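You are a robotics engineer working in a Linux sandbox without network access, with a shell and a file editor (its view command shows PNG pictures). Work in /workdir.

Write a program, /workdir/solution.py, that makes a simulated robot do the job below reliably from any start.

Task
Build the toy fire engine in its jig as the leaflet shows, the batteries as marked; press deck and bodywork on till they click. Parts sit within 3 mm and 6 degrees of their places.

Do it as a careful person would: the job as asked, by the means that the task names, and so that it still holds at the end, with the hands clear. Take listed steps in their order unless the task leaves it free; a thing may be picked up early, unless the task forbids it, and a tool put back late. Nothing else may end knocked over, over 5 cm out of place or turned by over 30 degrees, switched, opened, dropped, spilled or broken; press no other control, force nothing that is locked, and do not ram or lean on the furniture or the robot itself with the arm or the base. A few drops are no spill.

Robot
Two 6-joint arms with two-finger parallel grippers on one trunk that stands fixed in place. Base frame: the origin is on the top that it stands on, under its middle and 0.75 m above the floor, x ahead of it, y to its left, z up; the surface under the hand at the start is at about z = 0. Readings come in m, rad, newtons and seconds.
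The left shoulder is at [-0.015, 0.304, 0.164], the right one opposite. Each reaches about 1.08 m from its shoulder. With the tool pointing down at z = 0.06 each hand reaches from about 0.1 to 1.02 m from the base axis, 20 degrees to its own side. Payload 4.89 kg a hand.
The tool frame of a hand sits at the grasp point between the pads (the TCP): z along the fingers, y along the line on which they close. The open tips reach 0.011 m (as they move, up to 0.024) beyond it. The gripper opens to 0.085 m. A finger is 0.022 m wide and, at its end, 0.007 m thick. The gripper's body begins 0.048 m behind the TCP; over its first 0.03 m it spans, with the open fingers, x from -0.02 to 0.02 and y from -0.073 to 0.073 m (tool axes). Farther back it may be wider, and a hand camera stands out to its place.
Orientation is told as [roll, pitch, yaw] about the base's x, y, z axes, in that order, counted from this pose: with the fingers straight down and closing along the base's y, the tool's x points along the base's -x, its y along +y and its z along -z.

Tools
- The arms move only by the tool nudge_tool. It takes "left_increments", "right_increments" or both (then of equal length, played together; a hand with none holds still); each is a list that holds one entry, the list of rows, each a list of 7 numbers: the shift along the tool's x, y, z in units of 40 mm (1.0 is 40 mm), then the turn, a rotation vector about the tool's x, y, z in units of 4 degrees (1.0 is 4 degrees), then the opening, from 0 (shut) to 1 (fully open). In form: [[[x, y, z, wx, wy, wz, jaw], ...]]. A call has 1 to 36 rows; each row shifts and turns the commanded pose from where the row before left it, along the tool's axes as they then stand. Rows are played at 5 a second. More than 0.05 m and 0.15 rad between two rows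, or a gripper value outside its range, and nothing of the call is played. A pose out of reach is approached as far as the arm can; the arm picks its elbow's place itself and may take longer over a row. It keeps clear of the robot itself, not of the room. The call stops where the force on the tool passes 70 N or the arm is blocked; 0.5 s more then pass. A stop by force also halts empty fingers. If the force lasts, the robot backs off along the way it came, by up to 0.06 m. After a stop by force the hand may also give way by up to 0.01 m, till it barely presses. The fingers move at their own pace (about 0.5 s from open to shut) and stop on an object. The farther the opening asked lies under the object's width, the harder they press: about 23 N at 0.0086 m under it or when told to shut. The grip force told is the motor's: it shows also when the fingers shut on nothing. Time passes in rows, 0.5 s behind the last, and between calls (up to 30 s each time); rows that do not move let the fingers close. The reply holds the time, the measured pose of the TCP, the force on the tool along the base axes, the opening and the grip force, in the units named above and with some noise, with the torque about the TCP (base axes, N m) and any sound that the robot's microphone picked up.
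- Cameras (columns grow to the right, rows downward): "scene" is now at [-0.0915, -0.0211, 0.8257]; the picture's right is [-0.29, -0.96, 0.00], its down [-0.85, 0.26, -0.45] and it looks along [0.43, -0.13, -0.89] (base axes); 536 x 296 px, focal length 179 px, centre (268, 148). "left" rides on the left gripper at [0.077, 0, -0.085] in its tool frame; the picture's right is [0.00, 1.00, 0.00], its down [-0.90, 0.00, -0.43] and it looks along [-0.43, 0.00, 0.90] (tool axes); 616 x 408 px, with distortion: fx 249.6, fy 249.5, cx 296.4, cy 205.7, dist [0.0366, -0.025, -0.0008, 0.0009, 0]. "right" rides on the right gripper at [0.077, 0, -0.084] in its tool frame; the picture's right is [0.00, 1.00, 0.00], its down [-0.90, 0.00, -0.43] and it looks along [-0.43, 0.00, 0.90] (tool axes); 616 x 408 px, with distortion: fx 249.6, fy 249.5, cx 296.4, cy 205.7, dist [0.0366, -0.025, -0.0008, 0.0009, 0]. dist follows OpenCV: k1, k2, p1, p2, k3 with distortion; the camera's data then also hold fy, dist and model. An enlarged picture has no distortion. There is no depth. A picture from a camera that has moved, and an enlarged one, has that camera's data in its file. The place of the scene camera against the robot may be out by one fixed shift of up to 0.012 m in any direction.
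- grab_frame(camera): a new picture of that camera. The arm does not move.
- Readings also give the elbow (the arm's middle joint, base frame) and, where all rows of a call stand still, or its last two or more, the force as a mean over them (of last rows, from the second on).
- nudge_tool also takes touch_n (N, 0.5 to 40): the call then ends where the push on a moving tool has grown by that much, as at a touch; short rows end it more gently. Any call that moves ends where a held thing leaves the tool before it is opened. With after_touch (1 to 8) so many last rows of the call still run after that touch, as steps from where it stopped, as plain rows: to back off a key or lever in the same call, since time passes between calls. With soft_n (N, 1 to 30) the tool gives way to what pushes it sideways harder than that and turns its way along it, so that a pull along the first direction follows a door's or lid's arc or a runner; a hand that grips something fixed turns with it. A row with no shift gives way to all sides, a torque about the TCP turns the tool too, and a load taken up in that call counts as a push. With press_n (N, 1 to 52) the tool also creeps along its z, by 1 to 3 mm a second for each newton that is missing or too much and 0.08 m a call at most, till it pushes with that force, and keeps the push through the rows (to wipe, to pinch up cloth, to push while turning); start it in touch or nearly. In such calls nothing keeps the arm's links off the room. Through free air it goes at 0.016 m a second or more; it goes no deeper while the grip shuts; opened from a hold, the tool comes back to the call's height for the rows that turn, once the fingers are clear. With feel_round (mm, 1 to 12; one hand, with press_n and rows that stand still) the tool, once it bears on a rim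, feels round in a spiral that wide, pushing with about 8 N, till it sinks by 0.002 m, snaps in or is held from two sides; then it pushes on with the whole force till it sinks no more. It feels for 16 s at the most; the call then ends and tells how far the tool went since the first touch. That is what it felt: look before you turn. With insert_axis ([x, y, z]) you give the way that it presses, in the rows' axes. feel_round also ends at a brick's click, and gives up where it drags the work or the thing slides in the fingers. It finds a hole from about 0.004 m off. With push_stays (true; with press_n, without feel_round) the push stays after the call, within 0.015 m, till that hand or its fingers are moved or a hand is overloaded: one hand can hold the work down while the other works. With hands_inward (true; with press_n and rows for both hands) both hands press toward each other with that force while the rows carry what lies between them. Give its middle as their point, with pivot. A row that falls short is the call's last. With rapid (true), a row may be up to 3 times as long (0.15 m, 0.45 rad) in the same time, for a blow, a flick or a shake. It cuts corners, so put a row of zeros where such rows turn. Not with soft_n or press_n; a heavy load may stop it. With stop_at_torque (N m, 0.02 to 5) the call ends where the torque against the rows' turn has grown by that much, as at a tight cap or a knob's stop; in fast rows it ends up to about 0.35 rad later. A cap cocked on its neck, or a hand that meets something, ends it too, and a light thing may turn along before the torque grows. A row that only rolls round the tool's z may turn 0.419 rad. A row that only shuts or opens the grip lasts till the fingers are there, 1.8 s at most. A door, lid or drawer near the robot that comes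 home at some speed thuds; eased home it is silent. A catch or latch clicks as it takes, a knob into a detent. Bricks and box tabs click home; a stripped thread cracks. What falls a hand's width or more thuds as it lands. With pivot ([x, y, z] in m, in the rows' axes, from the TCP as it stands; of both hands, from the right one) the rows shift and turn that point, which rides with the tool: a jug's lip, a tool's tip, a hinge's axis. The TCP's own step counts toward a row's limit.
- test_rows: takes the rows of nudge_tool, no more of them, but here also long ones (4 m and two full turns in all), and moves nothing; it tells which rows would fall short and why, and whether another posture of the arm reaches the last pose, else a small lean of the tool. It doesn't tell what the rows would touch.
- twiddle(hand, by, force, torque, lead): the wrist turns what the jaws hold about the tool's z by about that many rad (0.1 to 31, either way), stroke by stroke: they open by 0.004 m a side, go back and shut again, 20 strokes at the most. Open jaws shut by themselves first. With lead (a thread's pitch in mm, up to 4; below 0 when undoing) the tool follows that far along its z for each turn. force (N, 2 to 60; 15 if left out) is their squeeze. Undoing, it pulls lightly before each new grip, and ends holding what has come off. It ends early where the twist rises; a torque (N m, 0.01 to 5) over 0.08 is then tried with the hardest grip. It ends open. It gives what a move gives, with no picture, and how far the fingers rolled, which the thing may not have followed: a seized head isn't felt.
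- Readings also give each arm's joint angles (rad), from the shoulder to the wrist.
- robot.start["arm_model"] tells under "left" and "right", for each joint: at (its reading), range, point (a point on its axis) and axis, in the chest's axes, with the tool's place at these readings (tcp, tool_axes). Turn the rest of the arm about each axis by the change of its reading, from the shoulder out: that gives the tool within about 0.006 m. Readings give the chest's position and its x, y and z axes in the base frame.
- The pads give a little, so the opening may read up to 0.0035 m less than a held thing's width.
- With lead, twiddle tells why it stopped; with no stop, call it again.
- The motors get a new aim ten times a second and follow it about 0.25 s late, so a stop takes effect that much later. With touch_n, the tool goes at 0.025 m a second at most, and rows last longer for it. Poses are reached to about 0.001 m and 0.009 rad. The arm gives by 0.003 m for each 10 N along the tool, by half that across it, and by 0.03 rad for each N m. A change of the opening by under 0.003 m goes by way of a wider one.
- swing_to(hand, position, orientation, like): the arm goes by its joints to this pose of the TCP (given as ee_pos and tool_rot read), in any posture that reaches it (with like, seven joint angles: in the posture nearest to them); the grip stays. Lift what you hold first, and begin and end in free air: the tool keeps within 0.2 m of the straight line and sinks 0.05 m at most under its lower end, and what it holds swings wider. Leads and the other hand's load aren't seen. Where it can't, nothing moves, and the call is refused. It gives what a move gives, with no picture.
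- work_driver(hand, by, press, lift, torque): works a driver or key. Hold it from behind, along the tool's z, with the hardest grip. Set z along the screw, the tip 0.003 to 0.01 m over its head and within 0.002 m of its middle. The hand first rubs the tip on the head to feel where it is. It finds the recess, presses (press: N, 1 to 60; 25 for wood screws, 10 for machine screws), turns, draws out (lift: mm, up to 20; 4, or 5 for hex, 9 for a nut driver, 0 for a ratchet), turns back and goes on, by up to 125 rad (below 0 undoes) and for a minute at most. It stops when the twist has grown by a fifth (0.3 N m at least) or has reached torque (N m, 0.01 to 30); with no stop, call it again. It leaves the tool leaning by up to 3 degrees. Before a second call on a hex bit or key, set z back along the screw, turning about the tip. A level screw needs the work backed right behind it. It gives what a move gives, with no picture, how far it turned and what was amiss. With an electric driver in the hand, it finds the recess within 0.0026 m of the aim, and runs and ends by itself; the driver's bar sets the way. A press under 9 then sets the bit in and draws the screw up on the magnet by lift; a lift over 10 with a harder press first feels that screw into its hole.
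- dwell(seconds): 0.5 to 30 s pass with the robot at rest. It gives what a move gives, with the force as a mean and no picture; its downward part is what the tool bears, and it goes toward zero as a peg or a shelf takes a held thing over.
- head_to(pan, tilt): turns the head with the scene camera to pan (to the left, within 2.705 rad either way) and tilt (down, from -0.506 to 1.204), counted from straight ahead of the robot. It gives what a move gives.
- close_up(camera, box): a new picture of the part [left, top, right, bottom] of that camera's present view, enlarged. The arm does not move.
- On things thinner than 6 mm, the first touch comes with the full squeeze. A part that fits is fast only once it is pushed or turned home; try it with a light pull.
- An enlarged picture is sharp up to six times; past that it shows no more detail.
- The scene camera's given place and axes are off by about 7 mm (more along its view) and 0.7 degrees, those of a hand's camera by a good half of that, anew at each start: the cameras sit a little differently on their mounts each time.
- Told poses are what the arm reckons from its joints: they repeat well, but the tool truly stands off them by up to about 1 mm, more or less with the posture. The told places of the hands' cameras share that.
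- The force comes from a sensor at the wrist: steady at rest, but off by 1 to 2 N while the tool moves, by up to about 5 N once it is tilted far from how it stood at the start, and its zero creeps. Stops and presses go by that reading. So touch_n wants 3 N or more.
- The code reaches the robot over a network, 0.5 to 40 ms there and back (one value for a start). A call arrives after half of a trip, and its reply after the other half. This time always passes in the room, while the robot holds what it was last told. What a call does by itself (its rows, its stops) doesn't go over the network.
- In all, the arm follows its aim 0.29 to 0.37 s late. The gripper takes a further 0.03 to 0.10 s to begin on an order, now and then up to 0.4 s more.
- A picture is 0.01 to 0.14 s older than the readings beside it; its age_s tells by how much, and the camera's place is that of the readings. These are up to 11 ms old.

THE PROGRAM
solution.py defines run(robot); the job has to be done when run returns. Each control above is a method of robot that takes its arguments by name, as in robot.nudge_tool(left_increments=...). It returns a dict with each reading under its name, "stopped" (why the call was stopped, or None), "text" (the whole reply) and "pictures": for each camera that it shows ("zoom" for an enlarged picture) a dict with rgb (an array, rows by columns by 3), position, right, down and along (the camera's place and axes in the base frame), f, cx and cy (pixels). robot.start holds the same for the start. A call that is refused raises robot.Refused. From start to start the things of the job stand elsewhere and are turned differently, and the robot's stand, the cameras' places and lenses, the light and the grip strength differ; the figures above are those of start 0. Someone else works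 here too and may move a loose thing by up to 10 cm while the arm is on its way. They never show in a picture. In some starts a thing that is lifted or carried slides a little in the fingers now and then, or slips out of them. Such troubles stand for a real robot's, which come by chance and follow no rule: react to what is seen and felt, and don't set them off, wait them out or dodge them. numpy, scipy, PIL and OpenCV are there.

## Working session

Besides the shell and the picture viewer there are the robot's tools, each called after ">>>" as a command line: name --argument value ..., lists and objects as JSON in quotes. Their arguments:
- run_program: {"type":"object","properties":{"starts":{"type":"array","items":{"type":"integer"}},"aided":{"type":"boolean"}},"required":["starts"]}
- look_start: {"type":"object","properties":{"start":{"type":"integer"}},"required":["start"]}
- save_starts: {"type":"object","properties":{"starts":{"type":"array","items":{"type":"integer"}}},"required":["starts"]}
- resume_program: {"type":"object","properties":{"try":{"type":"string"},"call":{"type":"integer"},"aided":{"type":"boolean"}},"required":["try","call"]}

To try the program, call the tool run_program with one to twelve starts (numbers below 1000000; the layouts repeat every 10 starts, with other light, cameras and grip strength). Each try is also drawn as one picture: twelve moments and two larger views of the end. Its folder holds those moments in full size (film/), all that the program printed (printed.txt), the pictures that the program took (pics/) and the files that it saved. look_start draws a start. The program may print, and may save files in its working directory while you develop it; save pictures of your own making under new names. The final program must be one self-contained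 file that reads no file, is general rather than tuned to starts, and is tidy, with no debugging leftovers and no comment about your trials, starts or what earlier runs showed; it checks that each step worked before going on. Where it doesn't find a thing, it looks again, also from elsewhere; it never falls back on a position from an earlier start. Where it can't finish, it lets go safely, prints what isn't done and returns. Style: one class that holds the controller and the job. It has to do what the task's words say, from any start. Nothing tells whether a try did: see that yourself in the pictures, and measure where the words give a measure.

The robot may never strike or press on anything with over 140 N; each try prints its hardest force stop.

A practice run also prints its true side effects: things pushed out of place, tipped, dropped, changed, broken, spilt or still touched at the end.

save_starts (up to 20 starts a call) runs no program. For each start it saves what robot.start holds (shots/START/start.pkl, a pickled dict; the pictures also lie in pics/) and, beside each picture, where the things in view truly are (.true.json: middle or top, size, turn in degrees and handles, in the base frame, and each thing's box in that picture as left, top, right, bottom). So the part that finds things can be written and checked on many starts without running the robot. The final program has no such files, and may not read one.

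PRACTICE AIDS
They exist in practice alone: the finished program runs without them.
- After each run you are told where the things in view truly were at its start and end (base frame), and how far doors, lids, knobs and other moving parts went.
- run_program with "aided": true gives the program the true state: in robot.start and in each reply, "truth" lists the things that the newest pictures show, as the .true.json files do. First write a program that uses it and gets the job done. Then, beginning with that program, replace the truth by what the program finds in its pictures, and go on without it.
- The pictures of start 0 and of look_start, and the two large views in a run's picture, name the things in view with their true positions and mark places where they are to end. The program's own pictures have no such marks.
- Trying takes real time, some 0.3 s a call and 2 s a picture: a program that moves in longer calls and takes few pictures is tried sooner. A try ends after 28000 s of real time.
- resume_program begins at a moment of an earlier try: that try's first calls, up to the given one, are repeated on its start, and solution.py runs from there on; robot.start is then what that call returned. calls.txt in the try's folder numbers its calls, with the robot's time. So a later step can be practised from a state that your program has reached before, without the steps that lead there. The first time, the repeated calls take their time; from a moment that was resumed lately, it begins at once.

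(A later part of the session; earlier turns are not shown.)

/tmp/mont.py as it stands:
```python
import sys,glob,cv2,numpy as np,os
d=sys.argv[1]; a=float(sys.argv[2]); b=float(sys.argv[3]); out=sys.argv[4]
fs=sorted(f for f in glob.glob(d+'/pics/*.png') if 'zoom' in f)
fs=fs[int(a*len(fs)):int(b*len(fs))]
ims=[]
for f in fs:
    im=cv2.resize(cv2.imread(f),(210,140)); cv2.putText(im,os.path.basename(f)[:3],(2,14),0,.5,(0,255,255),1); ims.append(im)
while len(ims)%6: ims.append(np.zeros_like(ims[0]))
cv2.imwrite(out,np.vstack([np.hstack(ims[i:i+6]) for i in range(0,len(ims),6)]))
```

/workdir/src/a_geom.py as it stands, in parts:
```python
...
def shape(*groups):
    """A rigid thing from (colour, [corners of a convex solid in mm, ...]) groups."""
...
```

>>> run_program --starts '[245,235,250,251,252,253,254,255,256,257,258,259]'

```text
start 245: the program ran to its end; ended at 742 s after 504 calls; force stops 0; side effects: none; picture: runs/051_start245/film.png
truly, at the start (base frame, m): chassis middle [0.21, 0.343, 0.015], turned 70.0 degrees; wheel axle middle [0.343, 0.608, 0.024], turned -149.0 degrees; wheel axle middle [0.461, 0.58, 0.022], turned -89.0 degrees; wheel axle middle [0.404, 0.414, 0.024], turned 6.0 degrees; drive gearbox middle [0.349, 0.257, 0.011], turned 109.0 degrees; penlight battery middle [0.433, 0.257, 0.012], turned -5.0 degrees; penlight battery middle [0.429, 0.211, 0.012], turned -5.0 degrees; bench seat middle [0.381, 0.087, 0.017], turned 38.0 degrees; hose reel middle [0.434, 0.013, 0.01], turned -74.0 degrees; hose reel middle [0.202, -0.033, 0.01], turned -51.0 degrees; deck middle [0.129, -0.143, 0.018], turned -93.0 degrees; cab middle [0.293, -0.369, 0.029], turned -83.0 degrees; light bar middle [0.188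, 0.176, 0.008], turned 83.0 degrees; tank body middle [0.289, -0.166, 0.029], turned -118.0 degrees; turntable middle [0.51, -0.176, 0.012], turned 180.0 degrees; ladder middle [0.41, -0.137, 0.006], turned -72.0 degrees
truly, at the end (base frame, m): chassis middle [0.274, 0.119, 0.037], turned -90.0 degrees; wheel axle middle [0.275, 0.161, 0.034], turned 90.0 degrees; wheel axle middle [0.275, 0.019, 0.034], turned 90.0 degrees; wheel axle middle [0.274, 0.234, 0.034], turned 90.0 degrees; bench seat middle [0.274, 0.031, 0.076], turned -90.0 degrees; hose reel middle [0.289, 0.23, 0.062], turned -44.0 degrees; hose reel middle [0.26, 0.23, 0.062], turned 85.0 degrees; deck middle [0.274, 0.116, 0.049], turned -90.0 degrees; cab middle [0.274, 0.02, 0.081], turned -90.0 degrees; light bar middle [0.274, 0.007, 0.112], turned 90.0 degrees; tank body middle [0.274, 0.126, 0.081], turned -90.0 degrees; turntable middle [0.274, 0.176, 0.108], turned -91.0 degrees; ladder middle [0.274, 0.108, 0.116], turned -90.0 degrees; carton of wheels middle [0.64, 0.54, 0.075], turned -89.0 degrees; wheel rest middle [0.364, 0.502, 0.005], turned -94.0 degrees; carton of shafts middle [0.655, 0.76, 0.045], turned -93.0 degrees
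The fire engine is built.

start 235: the program ran to its end; ended at 633 s after 425 calls; force stops 0; side effects: none; picture: runs/051_start235/film.png
truly, at the start (base frame, m): chassis middle [0.21, 0.343, 0.015], turned 70.0 degrees; wheel axle middle [0.343, 0.608, 0.024], turned -149.0 degrees; wheel axle middle [0.461, 0.58, 0.022], turned -89.0 degrees; wheel axle middle [0.404, 0.414, 0.024], turned 6.0 degrees; drive gearbox middle [0.349, 0.257, 0.011], turned 109.0 degrees; penlight battery middle [0.433, 0.257, 0.012], turned -5.0 degrees; penlight battery middle [0.429, 0.211, 0.012], turned -5.0 degrees; bench seat middle [0.381, 0.087, 0.017], turned 38.0 degrees; hose reel middle [0.434, 0.013, 0.01], turned -74.0 degrees; hose reel middle [0.202, -0.033, 0.01], turned -51.0 degrees; deck middle [0.129, -0.143, 0.018], turned -93.0 degrees; cab middle [0.293, -0.369, 0.029], turned -83.0 degrees; light bar middle [0.188, 0.176, 0.008], turned 83.0 degrees; tank body middle [0.289, -0.166, 0.029], turned -118.0 degrees; turntable middle [0.51, -0.176, 0.012], turned 180.0 degrees; ladder middle [0.41, -0.137, 0.006], turned -72.0 degrees
truly, at the end (base frame, m): chassis middle [0.275, 0.119, 0.037], turned -90.0 degrees; wheel axle middle [0.274, 0.161, 0.034], turned 90.0 degrees; wheel axle middle [0.275, 0.019, 0.034], turned 90.0 degrees; wheel axle middle [0.274, 0.233, 0.034], turned 90.0 degrees; drive gearbox middle [0.275, 0.09, 0.037], turned -89.0 degrees; penlight battery middle [0.288, 0.197, 0.033], turned -90.0 degrees; penlight battery middle [0.26, 0.197, 0.033], turned 90.0 degrees; bench seat middle [0.275, 0.031, 0.076], turned -90.0 degrees; hose reel middle [0.289, 0.23, 0.062], turned -44.0 degrees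; hose reel middle [0.26, 0.231, 0.062], turned -51.0 degrees; deck middle [0.275, 0.116, 0.049], turned -90.0 degrees; cab middle [0.275, 0.02, 0.081], turned -90.0 degrees; light bar middle [0.275, 0.007, 0.112], turned 90.0 degrees; tank body middle [0.275, 0.126, 0.081], turned -90.0 degrees; turntable middle [0.274, 0.176, 0.108], turned -90.0 degrees; ladder middle [0.274, 0.108, 0.116], turned -90.0 degrees
The fire engine is built.

start 250: the program ran to its end; ended at 694 s after 464 calls; force stops 0; side effects: none; picture: runs/051_start250/film.png
truly, at the start (base frame, m): chassis middle [0.155, 0.008, 0.015], turned 69.0 degrees; wheel axle middle [0.243, 0.228, 0.022], turned -3.0 degrees; wheel axle middle [0.35, 0.201, 0.022], turned -94.0 degrees; wheel axle middle [0.387, -0.299, 0.022], turned 50.0 degrees; drive gearbox middle [0.09, -0.241, 0.011], turned -31.0 degrees; penlight battery middle [0.448, -0.112, 0.012], turned 1.0 degrees; penlight battery middle [0.449, -0.159, 0.012], turned 1.0 degrees; bench seat middle [0.425, -0.447, 0.017], turned 2.0 degrees; hose reel middle [0.467, -0.288, 0.01], turned -73.0 degrees; hose reel middle [0.283, -0.052, 0.01], turned 94.0 degrees; deck middle [0.154, -0.565, 0.018], turned -4.0 degrees; cab middle [0.395, -0.755, 0.029], turned 7.0 degrees; light bar middle [0.515, -0.542, 0.008], turned -149.0 degrees; tank body middle [0.366, -0.592, 0.029], turned 88.0 degrees; turntable middle [0.456, -0.381, 0.012], turned -90.0 degrees; ladder middle [0.45, -0.59, 0.006], turned -98.0 degrees
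truly, at the end (base frame, m): chassis middle [0.276, -0.281, 0.037], turned -90.0 degrees; wheel axle middle [0.276, -0.381, 0.034], turned -90.0 degrees; wheel axle middle [0.276, -0.238, 0.034], turned -90.0 degrees; wheel axle middle [0.277, -0.166, 0.034], turned 90.0 degrees; penlight battery middle [0.289, -0.203, 0.033], turned -90.0 degrees; penlight battery middle [0.261, -0.204, 0.033], turned 90.0 degrees; bench seat middle [0.276, -0.369, 0.076], turned -90.0 degrees; hose reel middle [0.261, -0.17, 0.062], turned -43.0 degrees; hose reel middle [0.29, -0.17, 0.062], turned 63.0 degrees; deck middle [0.276, -0.284, 0.049], turned -90.0 degrees; cab middle [0.276, -0.38, 0.081], turned -90.0 degrees; light bar middle [0.276, -0.393, 0.112], turned -90.0 degrees; tank body middle [0.276, -0.274, 0.081], turned -90.0 degrees; turntable middle [0.276, -0.224, 0.108], turned -90.0 degrees; ladder middle [0.276, -0.292, 0.116], turned -90.0 degrees; carton of ladders middle [0.65, -0.72, 0.055], turned -92.0 degrees
The fire engine is built.

start 251: the program ran to its end; ended at 834 s after 533 calls; force stops 0; side effects: none; picture: runs/051_start251/film.png
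truly, at the start (base frame, m): chassis middle [0.243, 0.03, 0.015], turned -92.0 degrees; wheel axle middle [0.407, 0.214, 0.022], turned 132.0 degrees; wheel axle middle [0.065, -0.119, 0.022], turned 117.0 degrees; wheel axle middle [0.164, -0.221, 0.022], turned -177.0 degrees; drive gearbox middle [0.365, -0.238, 0.011], turned -97.0 degrees; penlight battery middle [0.439, -0.085, 0.012], turned 2.0 degrees; penlight battery middle [0.441, -0.131, 0.012], turned 2.0 degrees; bench seat middle [0.164, -0.115, 0.017], turned -45.0 degrees; hose reel middle [0.321, -0.098, 0.01], turned -9.0 degrees; hose reel middle [0.342, -0.382, 0.01], turned 64.0 degrees; deck middle [0.171, -0.688, 0.018], turned -48.0 degrees; cab middle [0.353, -0.702, 0.029], turned 52.0 degrees; light bar middle [0.104, -0.288, 0.008], turned 31.0 degrees; tank body middle [0.365, -0.492, 0.029], turned 92.0 degrees; turntable middle [0.404, -0.345, 0.012], turned 131.0 degrees; ladder middle [0.48, -0.621, 0.006], turned -68.0 degrees
truly, at the end (base frame, m): chassis middle [0.275, -0.28, 0.037], turned -90.0 degrees; wheel axle middle [0.275, -0.238, 0.034], turned 90.0 degrees; wheel axle middle [0.275, -0.166, 0.034], turned 90.0 degrees; wheel axle middle [0.276, -0.38, 0.034], turned -90.0 degrees; drive gearbox middle [0.275, -0.31, 0.037], turned -90.0 degrees; penlight battery middle [0.261, -0.203, 0.033], turned 90.0 degrees; penlight battery middle [0.289, -0.202, 0.033], turned -90.0 degrees; bench seat middle [0.275, -0.369, 0.076], turned -90.0 degrees; hose reel middle [0.289, -0.17, 0.062], turned -69.0 degrees; hose reel middle [0.261, -0.17, 0.062], turned 34.0 degrees; deck middle [0.275, -0.283, 0.049], turned -90.0 degrees; cab middle [0.275, -0.379, 0.081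], turned -90.0 degrees; light bar middle [0.275, -0.392, 0.112], turned 90.0 degrees; tank body middle [0.275, -0.273, 0.081], turned -90.0 degrees; turntable middle [0.275, -0.223, 0.108], turned -90.0 degrees; ladder middle [0.276, -0.291, 0.116], turned -90.0 degrees
The fire engine is built.

start 252: the program ran to its end; ended at 641 s after 437 calls; force stops 0; side effects: none; picture: runs/051_start252/film.png
truly, at the start (base frame, m): chassis middle [0.112, -0.178, 0.015], turned 42.0 degrees; wheel axle middle [0.372, -0.436, 0.022], turned -143.0 degrees; wheel axle middle [0.486, -0.217, 0.022], turned -164.0 degrees; drive gearbox middle [0.419, -0.566, 0.011], turned 105.0 degrees; penlight battery middle [0.468, -0.415, 0.012], turned -8.0 degrees; penlight battery middle [0.462, -0.461, 0.012], turned -8.0 degrees; bench seat middle [0.484, -0.734, 0.017], turned 84.0 degrees; hose reel middle [0.454, -0.314, 0.01], turned -12.0 degrees; hose reel middle [0.487, -0.838, 0.01], turned 109.0 degrees; cab middle [0.353, -0.982, 0.029], turned -103.0 degrees; light bar middle [0.489, -0.621, 0.008], turned 113.0 degrees; tank body middle [0.274, -0.823, 0.029], turned -123.0 degrees; turntable middle [0.353, -0.685, 0.012], turned 16.0 degrees; ladder middle [0.414, -0.833, 0.006], turned -97.0 degrees; carton of wheels middle [0.64, -0.16, 0.075], turned -89.0 degrees; battery rest middle [0.465, -0.438, 0.004], turned -98.0 degrees
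truly, at the end (base frame, m): chassis middle [0.274, -0.581, 0.037], turned -90.0 degrees; wheel axle middle [0.275, -0.539, 0.034], turned 90.0 degrees; wheel axle middle [0.274, -0.681, 0.034], turned -90.0 degrees; wheel axle middle [0.275, -0.467, 0.034], turned 90.0 degrees; drive gearbox middle [0.275, -0.61, 0.037], turned -90.0 degrees; penlight battery middle [0.288, -0.503, 0.033], turned -90.0 degrees; penlight battery middle [0.261, -0.504, 0.033], turned 90.0 degrees; bench seat middle [0.274, -0.669, 0.076], turned -90.0 degrees; hose reel middle [0.289, -0.47, 0.062], turned -42.0 degrees; hose reel middle [0.26, -0.47, 0.062], turned 138.0 degrees; deck middle [0.274, -0.584, 0.049], turned -90.0 degrees; cab middle [0.274, -0.68, 0.081], turned -90.0 degrees; light bar middle [0.274, -0.693, 0.112], turned 90.0 degrees; tank body middle [0.274, -0.574, 0.081], turned -90.0 degrees; turntable middle [0.275, -0.524, 0.108], turned -90.0 degrees; ladder middle [0.275, -0.592, 0.116], turned -90.0 degrees
The fire engine is built.

start 253: the program ran to its end; ended at 720 s after 465 calls; force stops 0; side effects: none; picture: runs/051_start253/film.png
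truly, at the start (base frame, m): chassis middle [0.262, 0.386, 0.015], turned -82.0 degrees; wheel axle middle [0.508, 0.48, 0.022], turned 18.0 degrees; wheel axle middle [0.041, 0.25, 0.022], turned -146.0 degrees; wheel axle middle [0.061, 0.125, 0.022], turned 77.0 degrees; drive gearbox middle [0.376, 0.102, 0.011], turned -89.0 degrees; penlight battery middle [0.463, 0.204, 0.012], turned 8.0 degrees; penlight battery middle [0.469, 0.158, 0.012], turned 8.0 degrees; hose reel middle [0.555, 0.275, 0.01], turned 172.0 degrees; hose reel middle [0.521, -0.338, 0.01], turned 98.0 degrees; deck middle [0.223, -0.346, 0.018], turned -106.0 degrees; cab middle [0.479, -0.456, 0.029], turned -49.0 degrees; tank body middle [0.428, -0.225, 0.029], turned -79.0 degrees; turntable middle [0.192, -0.033, 0.012], turned -40.0 degrees; ladder middle [0.42, -0.1, 0.006], turned -169.0 degrees; leaflet middle [0.629, 0.02, 0.133], turned -90.0 degrees; carton of wheels middle [0.64, 0.44, 0.075], turned -89.0 degrees
truly, at the end (base frame, m): chassis middle [0.275, 0.019, 0.037], turned -90.0 degrees; wheel axle middle [0.274, -0.081, 0.034], turned -90.0 degrees; wheel axle middle [0.274, 0.134, 0.034], turned -90.0 degrees; wheel axle middle [0.275, 0.062, 0.034], turned 90.0 degrees; drive gearbox middle [0.274, -0.01, 0.037], turned -90.0 degrees; penlight battery middle [0.289, 0.097, 0.033], turned -90.0 degrees; penlight battery middle [0.261, 0.096, 0.033], turned 90.0 degrees; bench seat middle [0.274, -0.069, 0.076], turned -90.0 degrees; hose reel middle [0.26, 0.13, 0.062], turned 171.0 degrees; hose reel middle [0.289, 0.13, 0.062], turned 128.0 degrees; deck middle [0.275, 0.016, 0.049], turned -90.0 degrees; cab middle [0.275, -0.08, 0.081], turned -90.0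 degrees; light bar middle [0.275, -0.093, 0.112], turned -90.0 degrees; tank body middle [0.275, 0.026, 0.081], turned -90.0 degrees; turntable middle [0.274, 0.076, 0.108], turned -90.0 degrees; ladder middle [0.274, 0.008, 0.116], turned -90.0 degrees
The fire engine is built.

start 254: the program ran to its end; ended at 735 s after 469 calls; force stops 0; side effects: none; picture: runs/051_start254/film.png
truly, at the start (base frame, m): chassis middle [0.179, 0.112, 0.015], turned 78.0 degrees; wheel axle middle [0.259, 0.176, 0.022], turned -12.0 degrees; wheel axle middle [0.453, 0.227, 0.022], turned -55.0 degrees; wheel axle middle [0.374, -0.092, 0.022], turned 177.0 degrees; drive gearbox middle [0.16, -0.119, 0.011], turned 85.0 degrees; penlight battery middle [0.46, -0.107, 0.012], turned -6.0 degrees; penlight battery middle [0.455, -0.153, 0.012], turned -6.0 degrees; bench seat middle [0.468, -0.616, 0.017], turned 167.0 degrees; hose reel middle [0.21, -0.262, 0.01], turned -176.0 degrees; hose reel middle [0.46, 0.018, 0.01], turned 165.0 degrees; deck middle [0.354, -0.63, 0.018], turned -84.0 degrees; cab middle [0.413, -0.356, 0.029], turned 37.0 degrees; light bar middle [0.384, -0.273, 0.008], turned -99.0 degrees; turntable middle [0.446, -0.713, 0.012], turned -110.0 degrees; ladder middle [0.488, -0.383, 0.006], turned -90.0 degrees; leaflet middle [0.63, -0.27, 0.133], turned -89.0 degrees
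truly, at the end (base frame, m): chassis middle [0.274, -0.28, 0.037], turned -90.0 degrees; wheel axle middle [0.274, -0.238, 0.034], turned -90.0 degrees; wheel axle middle [0.274, -0.166, 0.034], turned -90.0 degrees; wheel axle middle [0.274, -0.38, 0.034], turned 90.0 degrees; penlight battery middle [0.289, -0.203, 0.033], turned -90.0 degrees; penlight battery middle [0.26, -0.203, 0.033], turned 90.0 degrees; bench seat middle [0.275, -0.368, 0.076], turned -90.0 degrees; hose reel middle [0.259, -0.169, 0.062], turned -175.0 degrees; hose reel middle [0.288, -0.169, 0.062], turned 135.0 degrees; deck middle [0.274, -0.283, 0.049], turned -90.0 degrees; cab middle [0.275, -0.379, 0.081], turned -90.0 degrees; light bar middle [0.275, -0.392, 0.112], turned -90.0 degrees; tank body middle [0.274, -0.273, 0.081], turned -90.0 degrees; turntable middle [0.274, -0.223, 0.108], turned -90.0 degrees; ladder middle [0.274, -0.291, 0.116], turned -90.0 degrees; carton of ladders middle [0.65, -0.72, 0.055], turned -92.0 degrees
The fire engine is built.

start 255: the program ran to its end; ended at 657 s after 455 calls; force stops 0; side effects: none; picture: runs/051_start255/film.png
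truly, at the start (base frame, m): chassis middle [0.21, 0.343, 0.015], turned 70.0 degrees; wheel axle middle [0.343, 0.608, 0.024], turned -149.0 degrees; wheel axle middle [0.461, 0.58, 0.022], turned -89.0 degrees; wheel axle middle [0.404, 0.414, 0.024], turned 6.0 degrees; drive gearbox middle [0.349, 0.257, 0.011], turned 109.0 degrees; penlight battery middle [0.433, 0.257, 0.012], turned -5.0 degrees; penlight battery middle [0.429, 0.211, 0.012], turned -5.0 degrees; bench seat middle [0.381, 0.087, 0.017], turned 38.0 degrees; hose reel middle [0.434, 0.013, 0.01], turned -74.0 degrees; hose reel middle [0.202, -0.033, 0.01], turned -51.0 degrees; deck middle [0.129, -0.143, 0.018], turned -93.0 degrees; cab middle [0.293, -0.369, 0.029], turned -83.0 degrees; light bar middle [0.188, 0.176, 0.008], turned 83.0 degrees; tank body middle [0.289, -0.166, 0.029], turned -118.0 degrees; turntable middle [0.51, -0.176, 0.012], turned 180.0 degrees; ladder middle [0.41, -0.137, 0.006], turned -72.0 degrees
truly, at the end (base frame, m): chassis middle [0.276, 0.119, 0.037], turned -90.0 degrees; wheel axle middle [0.277, 0.162, 0.034], turned 90.0 degrees; wheel axle middle [0.276, 0.02, 0.034], turned 90.0 degrees; wheel axle middle [0.277, 0.233, 0.034], turned 90.0 degrees; drive gearbox middle [0.276, 0.091, 0.037], turned -90.0 degrees; penlight battery middle [0.263, 0.197, 0.033], turned 90.0 degrees; penlight battery middle [0.29, 0.198, 0.033], turned -90.0 degrees; bench seat middle [0.276, 0.031, 0.076], turned -90.0 degrees; hose reel middle [0.291, 0.23, 0.062], turned -44.0 degrees; hose reel middle [0.262, 0.23, 0.062], turned -51.0 degrees; deck middle [0.276, 0.116, 0.049], turned -90.0 degrees; cab middle [0.275, 0.02, 0.081], turned -90.0 degrees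; light bar middle [0.275, 0.007, 0.112], turned 90.0 degrees; tank body middle [0.276, 0.126, 0.081], turned -90.0 degrees; turntable middle [0.276, 0.176, 0.108], turned -89.0 degrees; ladder middle [0.276, 0.108, 0.116], turned -90.0 degrees
The fire engine is built.

start 256: the program ran to its end; ended at 753 s after 522 calls; force stops 0; side effects: none; picture: runs/051_start256/film.png
truly, at the start (base frame, m): chassis middle [0.164, -0.119, 0.015], turned 68.0 degrees; wheel axle middle [0.488, 0.113, 0.022], turned 67.0 degrees; wheel axle middle [0.22, 0.107, 0.022], turned 79.0 degrees; wheel axle middle [0.461, -0.002, 0.022], turned 170.0 degrees; drive gearbox middle [0.355, -0.168, 0.011], turned -82.0 degrees; penlight battery middle [0.467, -0.139, 0.012], turned -3.0 degrees; penlight battery middle [0.465, -0.185, 0.012], turned -3.0 degrees; bench seat middle [0.459, -0.37, 0.017], turned -60.0 degrees; hose reel middle [0.4, -0.331, 0.01], turned -103.0 degrees; hose reel middle [0.342, -0.305, 0.01], turned -19.0 degrees; deck middle [0.251, -0.614, 0.018], turned 86.0 degrees; light bar middle [0.48, -0.46, 0.008], turned -131.0 degrees; tank body middle [0.381, -0.585, 0.029], turned 47.0 degrees; turntable middle [0.408, -0.459, 0.012], turned 139.0 degrees; ladder middle [0.191, -0.378, 0.006], turned 84.0 degrees; wheel rest middle [0.365, 0.055, 0.005], turned -90.0 degrees
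truly, at the end (base frame, m): chassis middle [0.275, -0.28, 0.037], turned -90.0 degrees; wheel axle middle [0.274, -0.167, 0.034], turned 90.0 degrees; wheel axle middle [0.275, -0.238, 0.034], turned 90.0 degrees; wheel axle middle [0.274, -0.38, 0.034], turned 90.0 degrees; drive gearbox middle [0.275, -0.309, 0.037], turned -90.0 degrees; penlight battery middle [0.288, -0.202, 0.033], turned -90.0 degrees; penlight battery middle [0.261, -0.203, 0.033], turned 90.0 degrees; bench seat middle [0.275, -0.369, 0.076], turned -90.0 degrees; hose reel middle [0.288, -0.169, 0.062], turned -72.0 degrees; hose reel middle [0.26, -0.169, 0.062], turned -19.0 degrees; deck middle [0.275, -0.283, 0.049], turned -90.0 degrees; cab middle [0.275, -0.379, 0.081], turned -90.0 degrees; light bar middle [0.275, -0.392, 0.112], turned -90.0 degrees; tank body middle [0.275, -0.273, 0.081], turned -90.0 degrees; turntable middle [0.274, -0.223, 0.108], turned -90.0 degrees; ladder middle [0.274, -0.291, 0.116], turned -90.0 degrees
The fire engine is built.

start 257: the program ran to its end; ended at 829 s after 500 calls; force stops 0; side effects: none; picture: runs/051_start257/film.png
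truly, at the start (base frame, m): chassis middle [0.136, -0.215, 0.015], turned -11.0 degrees; wheel axle middle [0.201, -0.012, 0.022], turned 58.0 degrees; wheel axle middle [0.438, -0.011, 0.022], turned -118.0 degrees; wheel axle middle [0.349, -0.255, 0.024], turned -5.0 degrees; drive gearbox middle [0.478, -0.157, 0.011], turned 119.0 degrees; penlight battery middle [0.43, -0.41, 0.012], turned 24.0 degrees; penlight battery middle [0.448, -0.452, 0.012], turned 24.0 degrees; bench seat middle [0.204, -0.525, 0.017], turned -10.0 degrees; hose reel middle [0.518, -0.729, 0.01], turned 25.0 degrees; hose reel middle [0.208, -0.703, 0.01], turned 167.0 degrees; deck middle [0.092, -0.666, 0.018], turned 103.0 degrees; cab middle [0.395, -0.604, 0.029], turned -176.0 degrees; light bar middle [0.414, -0.331, 0.008], turned -78.0 degrees; tank body middle [0.359, -0.746, 0.029], turned -61.0 degrees; turntable middle [0.46, -0.747, 0.012], turned 69.0 degrees; ladder middle [0.277, -0.912, 0.006], turned -22.0 degrees
truly, at the end (base frame, m): chassis middle [0.275, -0.48, 0.037], turned -90.0 degrees; wheel axle middle [0.276, -0.438, 0.034], turned -90.0 degrees; wheel axle middle [0.276, -0.58, 0.034], turned 90.0 degrees; wheel axle middle [0.275, -0.366, 0.034], turned -90.0 degrees; drive gearbox middle [0.276, -0.508, 0.037], turned -90.0 degrees; penlight battery middle [0.29, -0.402, 0.033], turned -90.0 degrees; penlight battery middle [0.262, -0.402, 0.033], turned 90.0 degrees; hose reel middle [0.261, -0.369, 0.062], turned 175.0 degrees; hose reel middle [0.29, -0.368, 0.062], turned -133.0 degrees; deck middle [0.275, -0.483, 0.049], turned -90.0 degrees; cab middle [0.276, -0.579, 0.081], turned -90.0 degrees; light bar middle [0.276, -0.592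, 0.112], turned -89.0 degrees; tank body middle [0.275, -0.473, 0.081], turned -90.0 degrees; turntable middle [0.275, -0.423, 0.108], turned -89.0 degrees; ladder middle [0.276, -0.491, 0.116], turned -90.0 degrees; leaflet middle [0.607, -0.473, 0.133], turned -92.0 degrees
The fire engine is built.

start 258: the program ran to its end; ended at 697 s after 434 calls; force stops 0; side effects: none; picture: runs/051_start258/film.png
truly, at the start (base frame, m): chassis middle [0.165, 0.004, 0.015], turned 82.0 degrees; wheel axle middle [0.232, 0.224, 0.022], turned -89.0 degrees; wheel axle middle [0.313, -0.027, 0.024], turned 160.0 degrees; wheel axle middle [0.491, 0.124, 0.022], turned -141.0 degrees; drive gearbox middle [0.368, -0.178, 0.011], turned -76.0 degrees; penlight battery middle [0.47, -0.147, 0.012], turned 12.0 degrees; penlight battery middle [0.48, -0.192, 0.012], turned 12.0 degrees; bench seat middle [0.196, -0.243, 0.017], turned 90.0 degrees; hose reel middle [0.43, -0.33, 0.01], turned -117.0 degrees; hose reel middle [0.404, -0.084, 0.01], turned -11.0 degrees; deck middle [0.147, -0.622, 0.018], turned 134.0 degrees; cab middle [0.334, -0.583, 0.029], turned -110.0 degrees; light bar middle [0.355, -0.293, 0.008], turned -44.0 degrees; tank body middle [0.522, -0.508, 0.029], turned 2.0 degrees; turntable middle [0.381, -0.407, 0.012], turned 173.0 degrees; ladder middle [0.113, -0.272, 0.006], turned 112.0 degrees
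truly, at the end (base frame, m): chassis middle [0.275, -0.28, 0.037], turned -90.0 degrees; wheel axle middle [0.274, -0.167, 0.034], turned -90.0 degrees; wheel axle middle [0.274, -0.381, 0.034], turned 90.0 degrees; wheel axle middle [0.275, -0.239, 0.034], turned -90.0 degrees; drive gearbox middle [0.275, -0.31, 0.037], turned -90.0 degrees; penlight battery middle [0.29, -0.203, 0.033], turned -90.0 degrees; penlight battery middle [0.262, -0.204, 0.033], turned 90.0 degrees; bench seat middle [0.275, -0.369, 0.076], turned -90.0 degrees; hose reel middle [0.29, -0.17, 0.062], turned -87.0 degrees; hose reel middle [0.26, -0.17, 0.062], turned -8.0 degrees; deck middle [0.275, -0.283, 0.049], turned -90.0 degrees; cab middle [0.275, -0.379, 0.081], turned -90.0 degrees; light bar middle [0.275, -0.392, 0.112], turned -90.0 degrees; tank body middle [0.275, -0.273, 0.081], turned -90.0 degrees; turntable middle [0.275, -0.223, 0.108], turned -90.0 degrees; ladder middle [0.275, -0.291, 0.116], turned -90.0 degrees
The fire engine is built.

start 259: the program ran to its end; ended at 648 s after 435 calls; force stops 0; side effects: none; picture: runs/051_start259/film.png
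truly, at the start (base frame, m): chassis middle [0.097, -0.224, 0.015], turned -150.0 degrees; wheel axle middle [0.309, -0.108, 0.022], turned 96.0 degrees; wheel axle middle [0.47, -0.197, 0.022], turned 60.0 degrees; wheel axle middle [0.23, -0.313, 0.022], turned -40.0 degrees; drive gearbox middle [0.385, -0.518, 0.011], turned -101.0 degrees; penlight battery middle [0.472, -0.393, 0.012], turned 3.0 degrees; penlight battery middle [0.475, -0.439, 0.012], turned 3.0 degrees; bench seat middle [0.511, -0.29, 0.017], turned 159.0 degrees; hose reel middle [0.149, -0.598, 0.01], turned -118.0 degrees; hose reel middle [0.345, -0.709, 0.01], turned -9.0 degrees; deck middle [0.255, -0.876, 0.018], turned -89.0 degrees; cab middle [0.446, -0.997, 0.029], turned 155.0 degrees; tank body middle [0.344, -0.863, 0.029], turned -90.0 degrees; turntable middle [0.479, -0.593, 0.012], turned -69.0 degrees; ladder middle [0.483, -0.866, 0.006], turned -145.0 degrees; carton of wheels middle [0.64, -0.16, 0.075], turned -89.0 degrees
truly, at the end (base frame, m): chassis middle [0.275, -0.58, 0.037], turned -90.0 degrees; wheel axle middle [0.275, -0.538, 0.034], turned -89.0 degrees; wheel axle middle [0.275, -0.466, 0.034], turned -90.0 degrees; wheel axle middle [0.276, -0.681, 0.034], turned 90.0 degrees; penlight battery middle [0.288, -0.503, 0.033], turned -90.0 degrees; penlight battery middle [0.262, -0.504, 0.033], turned 90.0 degrees; bench seat middle [0.276, -0.669, 0.076], turned -90.0 degrees; hose reel middle [0.26, -0.47, 0.062], turned -58.0 degrees; hose reel middle [0.289, -0.469, 0.062], turned -9.0 degrees; deck middle [0.275, -0.583, 0.049], turned -90.0 degrees; cab middle [0.276, -0.679, 0.081], turned -90.0 degrees; light bar middle [0.276, -0.692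, 0.112], turned -90.0 degrees; tank body middle [0.275, -0.573, 0.081], turned -90.0 degrees; turntable middle [0.275, -0.523, 0.108], turned -89.0 degrees; ladder middle [0.275, -0.591, 0.116], turned -90.0 degrees; leaflet middle [0.629, -0.58, 0.133], turned -90.0 degrees
The fire engine is built.
```

```bash
cd /workdir; python - <<'EOF'
import glob,os
for s in range(250,260):
    L=[l.split() for l in open(f'runs/051_start{s}/calls.txt')]
    names=[l[-1] for l in L]
    g=[i for i,n in enumerate(names) if n=='grab_frame']
    groups=[]
    for i in g:
        if groups and i-groups[-1][-1]<=5: groups[-1].append(i)
        else: groups.append([i])
    print(s,len(L))
    for gr in groups:
        a=gr[0]; print('   call',a+1,'t',L[a][1],'n',len(gr),' '.join(n[0] for n in names[max(0,a-14):a]))
EOF
ls runs/051_start250/pics | grep png | tr '\n' ' '; cat runs/051_start250/pics/$(ls runs/051_start250/pics | grep zoom.json | head -1)
```

```text
250 464
   call 4 t 9.4 n 1 n t n
   call 23 t 35.5 n 5 t n c t n c t n c t n c t n
   call 441 t 655.4 n 3 t n c t n c t n n n n n t n
251 533
   call 4 t 7.4 n 1 n t n
   call 23 t 34.2 n 9 t n c t n c t n c t n c t n
   call 66 t 110.5 n 1 t n c t n c t n c t n c t n
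   call 153 t 260.9 n 3 n n n t n c t n c t n c t n
   call 277 t 419.1 n 15 c n n n n n t n c t n c t n
252 437
   call 4 t 7.0 n 1 n t n
   call 23 t 33.9 n 5 t n c t n c t n c t n c t n
253 465
   call 5 t 16.3 n 1 n n t n
   call 24 t 44.0 n 4 t n c t n c t n c t n c t n
   call 52 t 84.9 n 1 t n c t n c t n c t n c t n
   call 306 t 469.0 n 3 n t n c t n c t n c n n t n
254 469
   call 4 t 6.8 n 1 n t n
   call 23 t 34.5 n 5 t n c t n c t n c t n c t n
   call 380 t 582.0 n 3 n n n t n c t n c t n c t n
255 455
   call 4 t 5.2 n 1 n t n
   call 23 t 35.9 n 4 t n c t n c t n c t n c t n
   call 52 t 77.8 n 1 t n c t n c t n c t n c t n
256 522
   call 4 t 6.8 n 1 n t n
   call 23 t 33.6 n 5 t n c t n c t n c t n c t n
   call 260 t 363.6 n 3 n c n n n n n n n n n n t n
257 500
   call 4 t 9.0 n 1 n t n
   call 23 t 34.8 n 5 t n c t n c t n c t n c t n
258 434
   call 5 t 16.3 n 1 n n t n
   call 24 t 49.6 n 5 t n c t n c t n c t n c t n
259 435
   call 4 t 8.7 n 1 n t n
   call 23 t 34.5 n 5 t n c t n c t n c t n c t n
   call 118 t 203.6 n 3 n n n t n c t n c t n c t n
000_left.png 000_right.png 000_scene.png 005_right.png 010_zoom.png 013_zoom.png 017_zoom.png 021_zoom.png 025_zoom.png 028_right.png 032_right.png 035_right.png 038_right.png 042_right.png 047_zoom.png 064_zoom.png 074_zoom.png 083_zoom.png 086_zoom.png 090_zoom.png 097_zoom.png 106_zoom.png 110_zoom.png 113_zoom.png 121_zoom.png 129_zoom.png 133_zoom.png 136_zoom.png 144_zoom.png 152_zoom.png 155_zoom.png 159_zoom.png 162_zoom.png 171_zoom.png 180_zoom.png 183_zoom.png 186_zoom.png 195_zoom.png 205_zoom.png 208_zoom.png 214_zoom.png 217_zoom.png 220_zoom.png 223_zoom.png 227_zoom.png 230_zoom.png 238_zoom.png 250_zoom.png 254_zoom.png 257_zoom.png 266_zoom.png 276_zoom.png 279_zoom.png 282_zoom.png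 291_zoom.png 299_zoom.png 302_zoom.png 305_zoom.png 314_zoom.png 322_zoom.png 325_zoom.png 328_zoom.png 337_zoom.png 345_zoom.png 348_zoom.png 352_zoom.png 361_zoom.png 371_zoom.png 374_zoom.png 377_zoom.png 385_zoom.png 394_zoom.png 397_zoom.png 400_zoom.png 409_zoom.png 418_zoom.png 421_zoom.png 424_zoom.png 433_zoom.png 442_zoom.png 445_zoom.png 448_zoom.png 457_zoom.png 463_zoom.png 471_zoom.png 474_zoom.png 484_right.png 487_right.png 490_right.png 493_zoom.png 496_zoom.png 499_zoom.png 503_zoom.png 506_zoom.png {"position": [0.2757, -0.1829, 0.2808], "right": [-0.0006, 1.0, -0.003], "down": [1.0, 0.0006, 0.002], "along": [0.002, -0.003, -1.0], "f": 463.0, "cx": 476.8, "cy": 205.2, "age_s": 0.044}
```

```bash
cd /workdir; for s in 250 254 259; do python /tmp/mont.py runs/051_start$s 0.42 0.62 /tmp/m$s.png; done; python /tmp/mont.py runs/051_start257 0.62 0.82 /tmp/m257.png; python - <<'EOF'
import cv2,numpy as np
ims=[]
for s in (250,254,259,257):
    im=cv2.imread(f'/tmp/m{s}.png'); bar=np.zeros((18,im.shape[1],3),np.uint8); cv2.putText(bar,str(s),(2,14),0,.5,(255,255,255),1); ims+= [bar,(255*(im/255.)**.7).astype(np.uint8)]
cv2.imwrite('/tmp/m.png',np.vstack(ims)); print(np.vstack(ims).shape)
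EOF
```

```text
(1752, 1260, 3)
```

View /tmp/m.png

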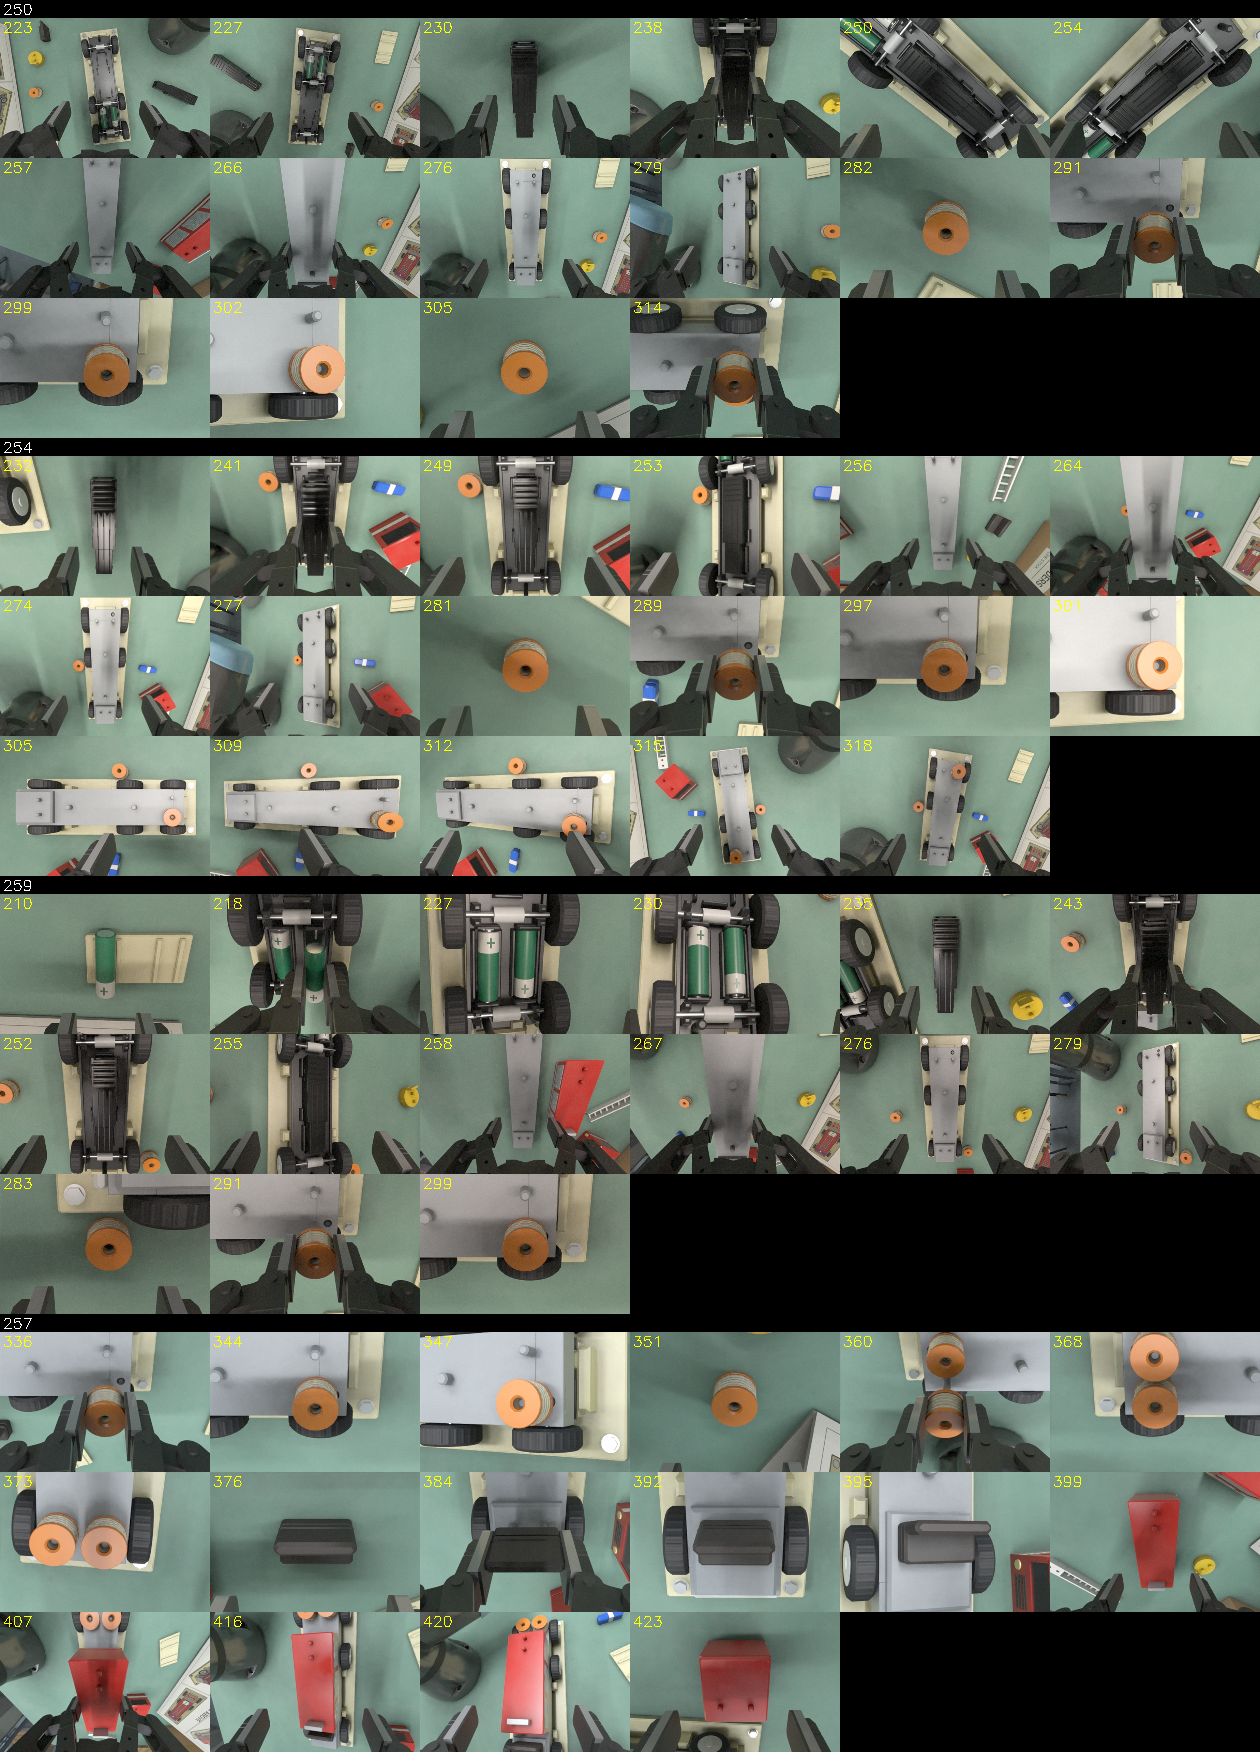

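```bash
cd /workdir; cat > /tmp/refind.py <<'EOF'
import glob,os,cv2,numpy as np,sys
rows=[]
for s,k in [(250,441),(251,153),(251,277),(253,306),(254,380),(256,260),(259,118)]:
    L=[l.split() for l in open(f'runs/051_start{s}/calls.txt')]
    pics=[f for f in sorted(glob.glob(f'runs/051_start{s}/pics/*.png')) if not os.path.basename(f).startswith('000')]
    pc=[i+1 for i,l in enumerate(L) if l[-1] in('grab_frame','close_up')]
    assert len(pc)==len(pics),(len(pc),len(pics))
    j=pc.index(k); e=j
    while 'zoom' not in pics[e]: e+=1
    sel=[j-2,j-1,j,e,e+1,e+3]
    ims=[]
    for i in sel:
        im=cv2.resize(cv2.imread(pics[min(i,len(pics)-1)]),(270,180),interpolation=cv2.INTER_AREA); im=(255*(im/255.)**.75).astype(np.uint8)
        cv2.putText(im,f'{s} c{pc[min(i,len(pc)-1)]}',(2,14),0,.5,(0,255,255),1); ims.append(im)
    rows.append(np.hstack(ims))
cv2.imwrite('/tmp/m.png',np.vstack(rows))
EOF
python /tmp/refind.py; sed -n 258,335p runs/051_start251/calls.txt | awk '{printf "%s:%s:%s ",$1,$2,substr($4,1,1)}'
```

```text
258:394.3:n 259:395.4:n 260:396.4:n 261:396.4:t 262:399.7:n 263:399.7:c 264:402.1:n 265:403.2:n 266:404.9:n 267:405.9:n 268:407.2:n 269:407.2:t 270:408.6:n 271:408.6:c 272:408.7:t 273:410.7:n 274:410.7:c 275:414.9:t 276:419.1:n 277:419.1:g 278:419.4:t 279:421.7:n 280:421.7:g 281:421.9:t 282:424.2:n 283:424.2:g 284:424.5:t 285:426.7:n 286:426.7:g 287:427.1:t 288:428.9:n 289:428.9:g 290:443.9:t 291:448.6:n 292:448.6:g 293:448.9:t 294:451.1:n 295:451.1:g 296:451.5:t 297:453.8:n 298:453.8:g 299:454.1:t 300:456.4:n 301:456.4:g 302:463.2:n 303:463.2:t 304:469.3:n 305:469.3:g 306:478.9:t 307:480.8:n 308:480.8:g 309:481.1:t 310:483.3:n 311:483.3:g 312:490.3:n 313:490.4:t 314:496.6:n 315:496.6:g 316:496.9:t 317:499.2:n 318:499.2:g 319:499.5:t 320:501.8:n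 321:501.8:g 322:519.3:t 323:522.7:n 324:522.7:c 325:525.0:t 326:526.1:n 327:528.5:n 328:529.5:n 329:530.6:n 330:530.8:t 331:537.7:n 332:537.7:c 333:541.1:n 334:543.7:n 335:546.8:n 
```

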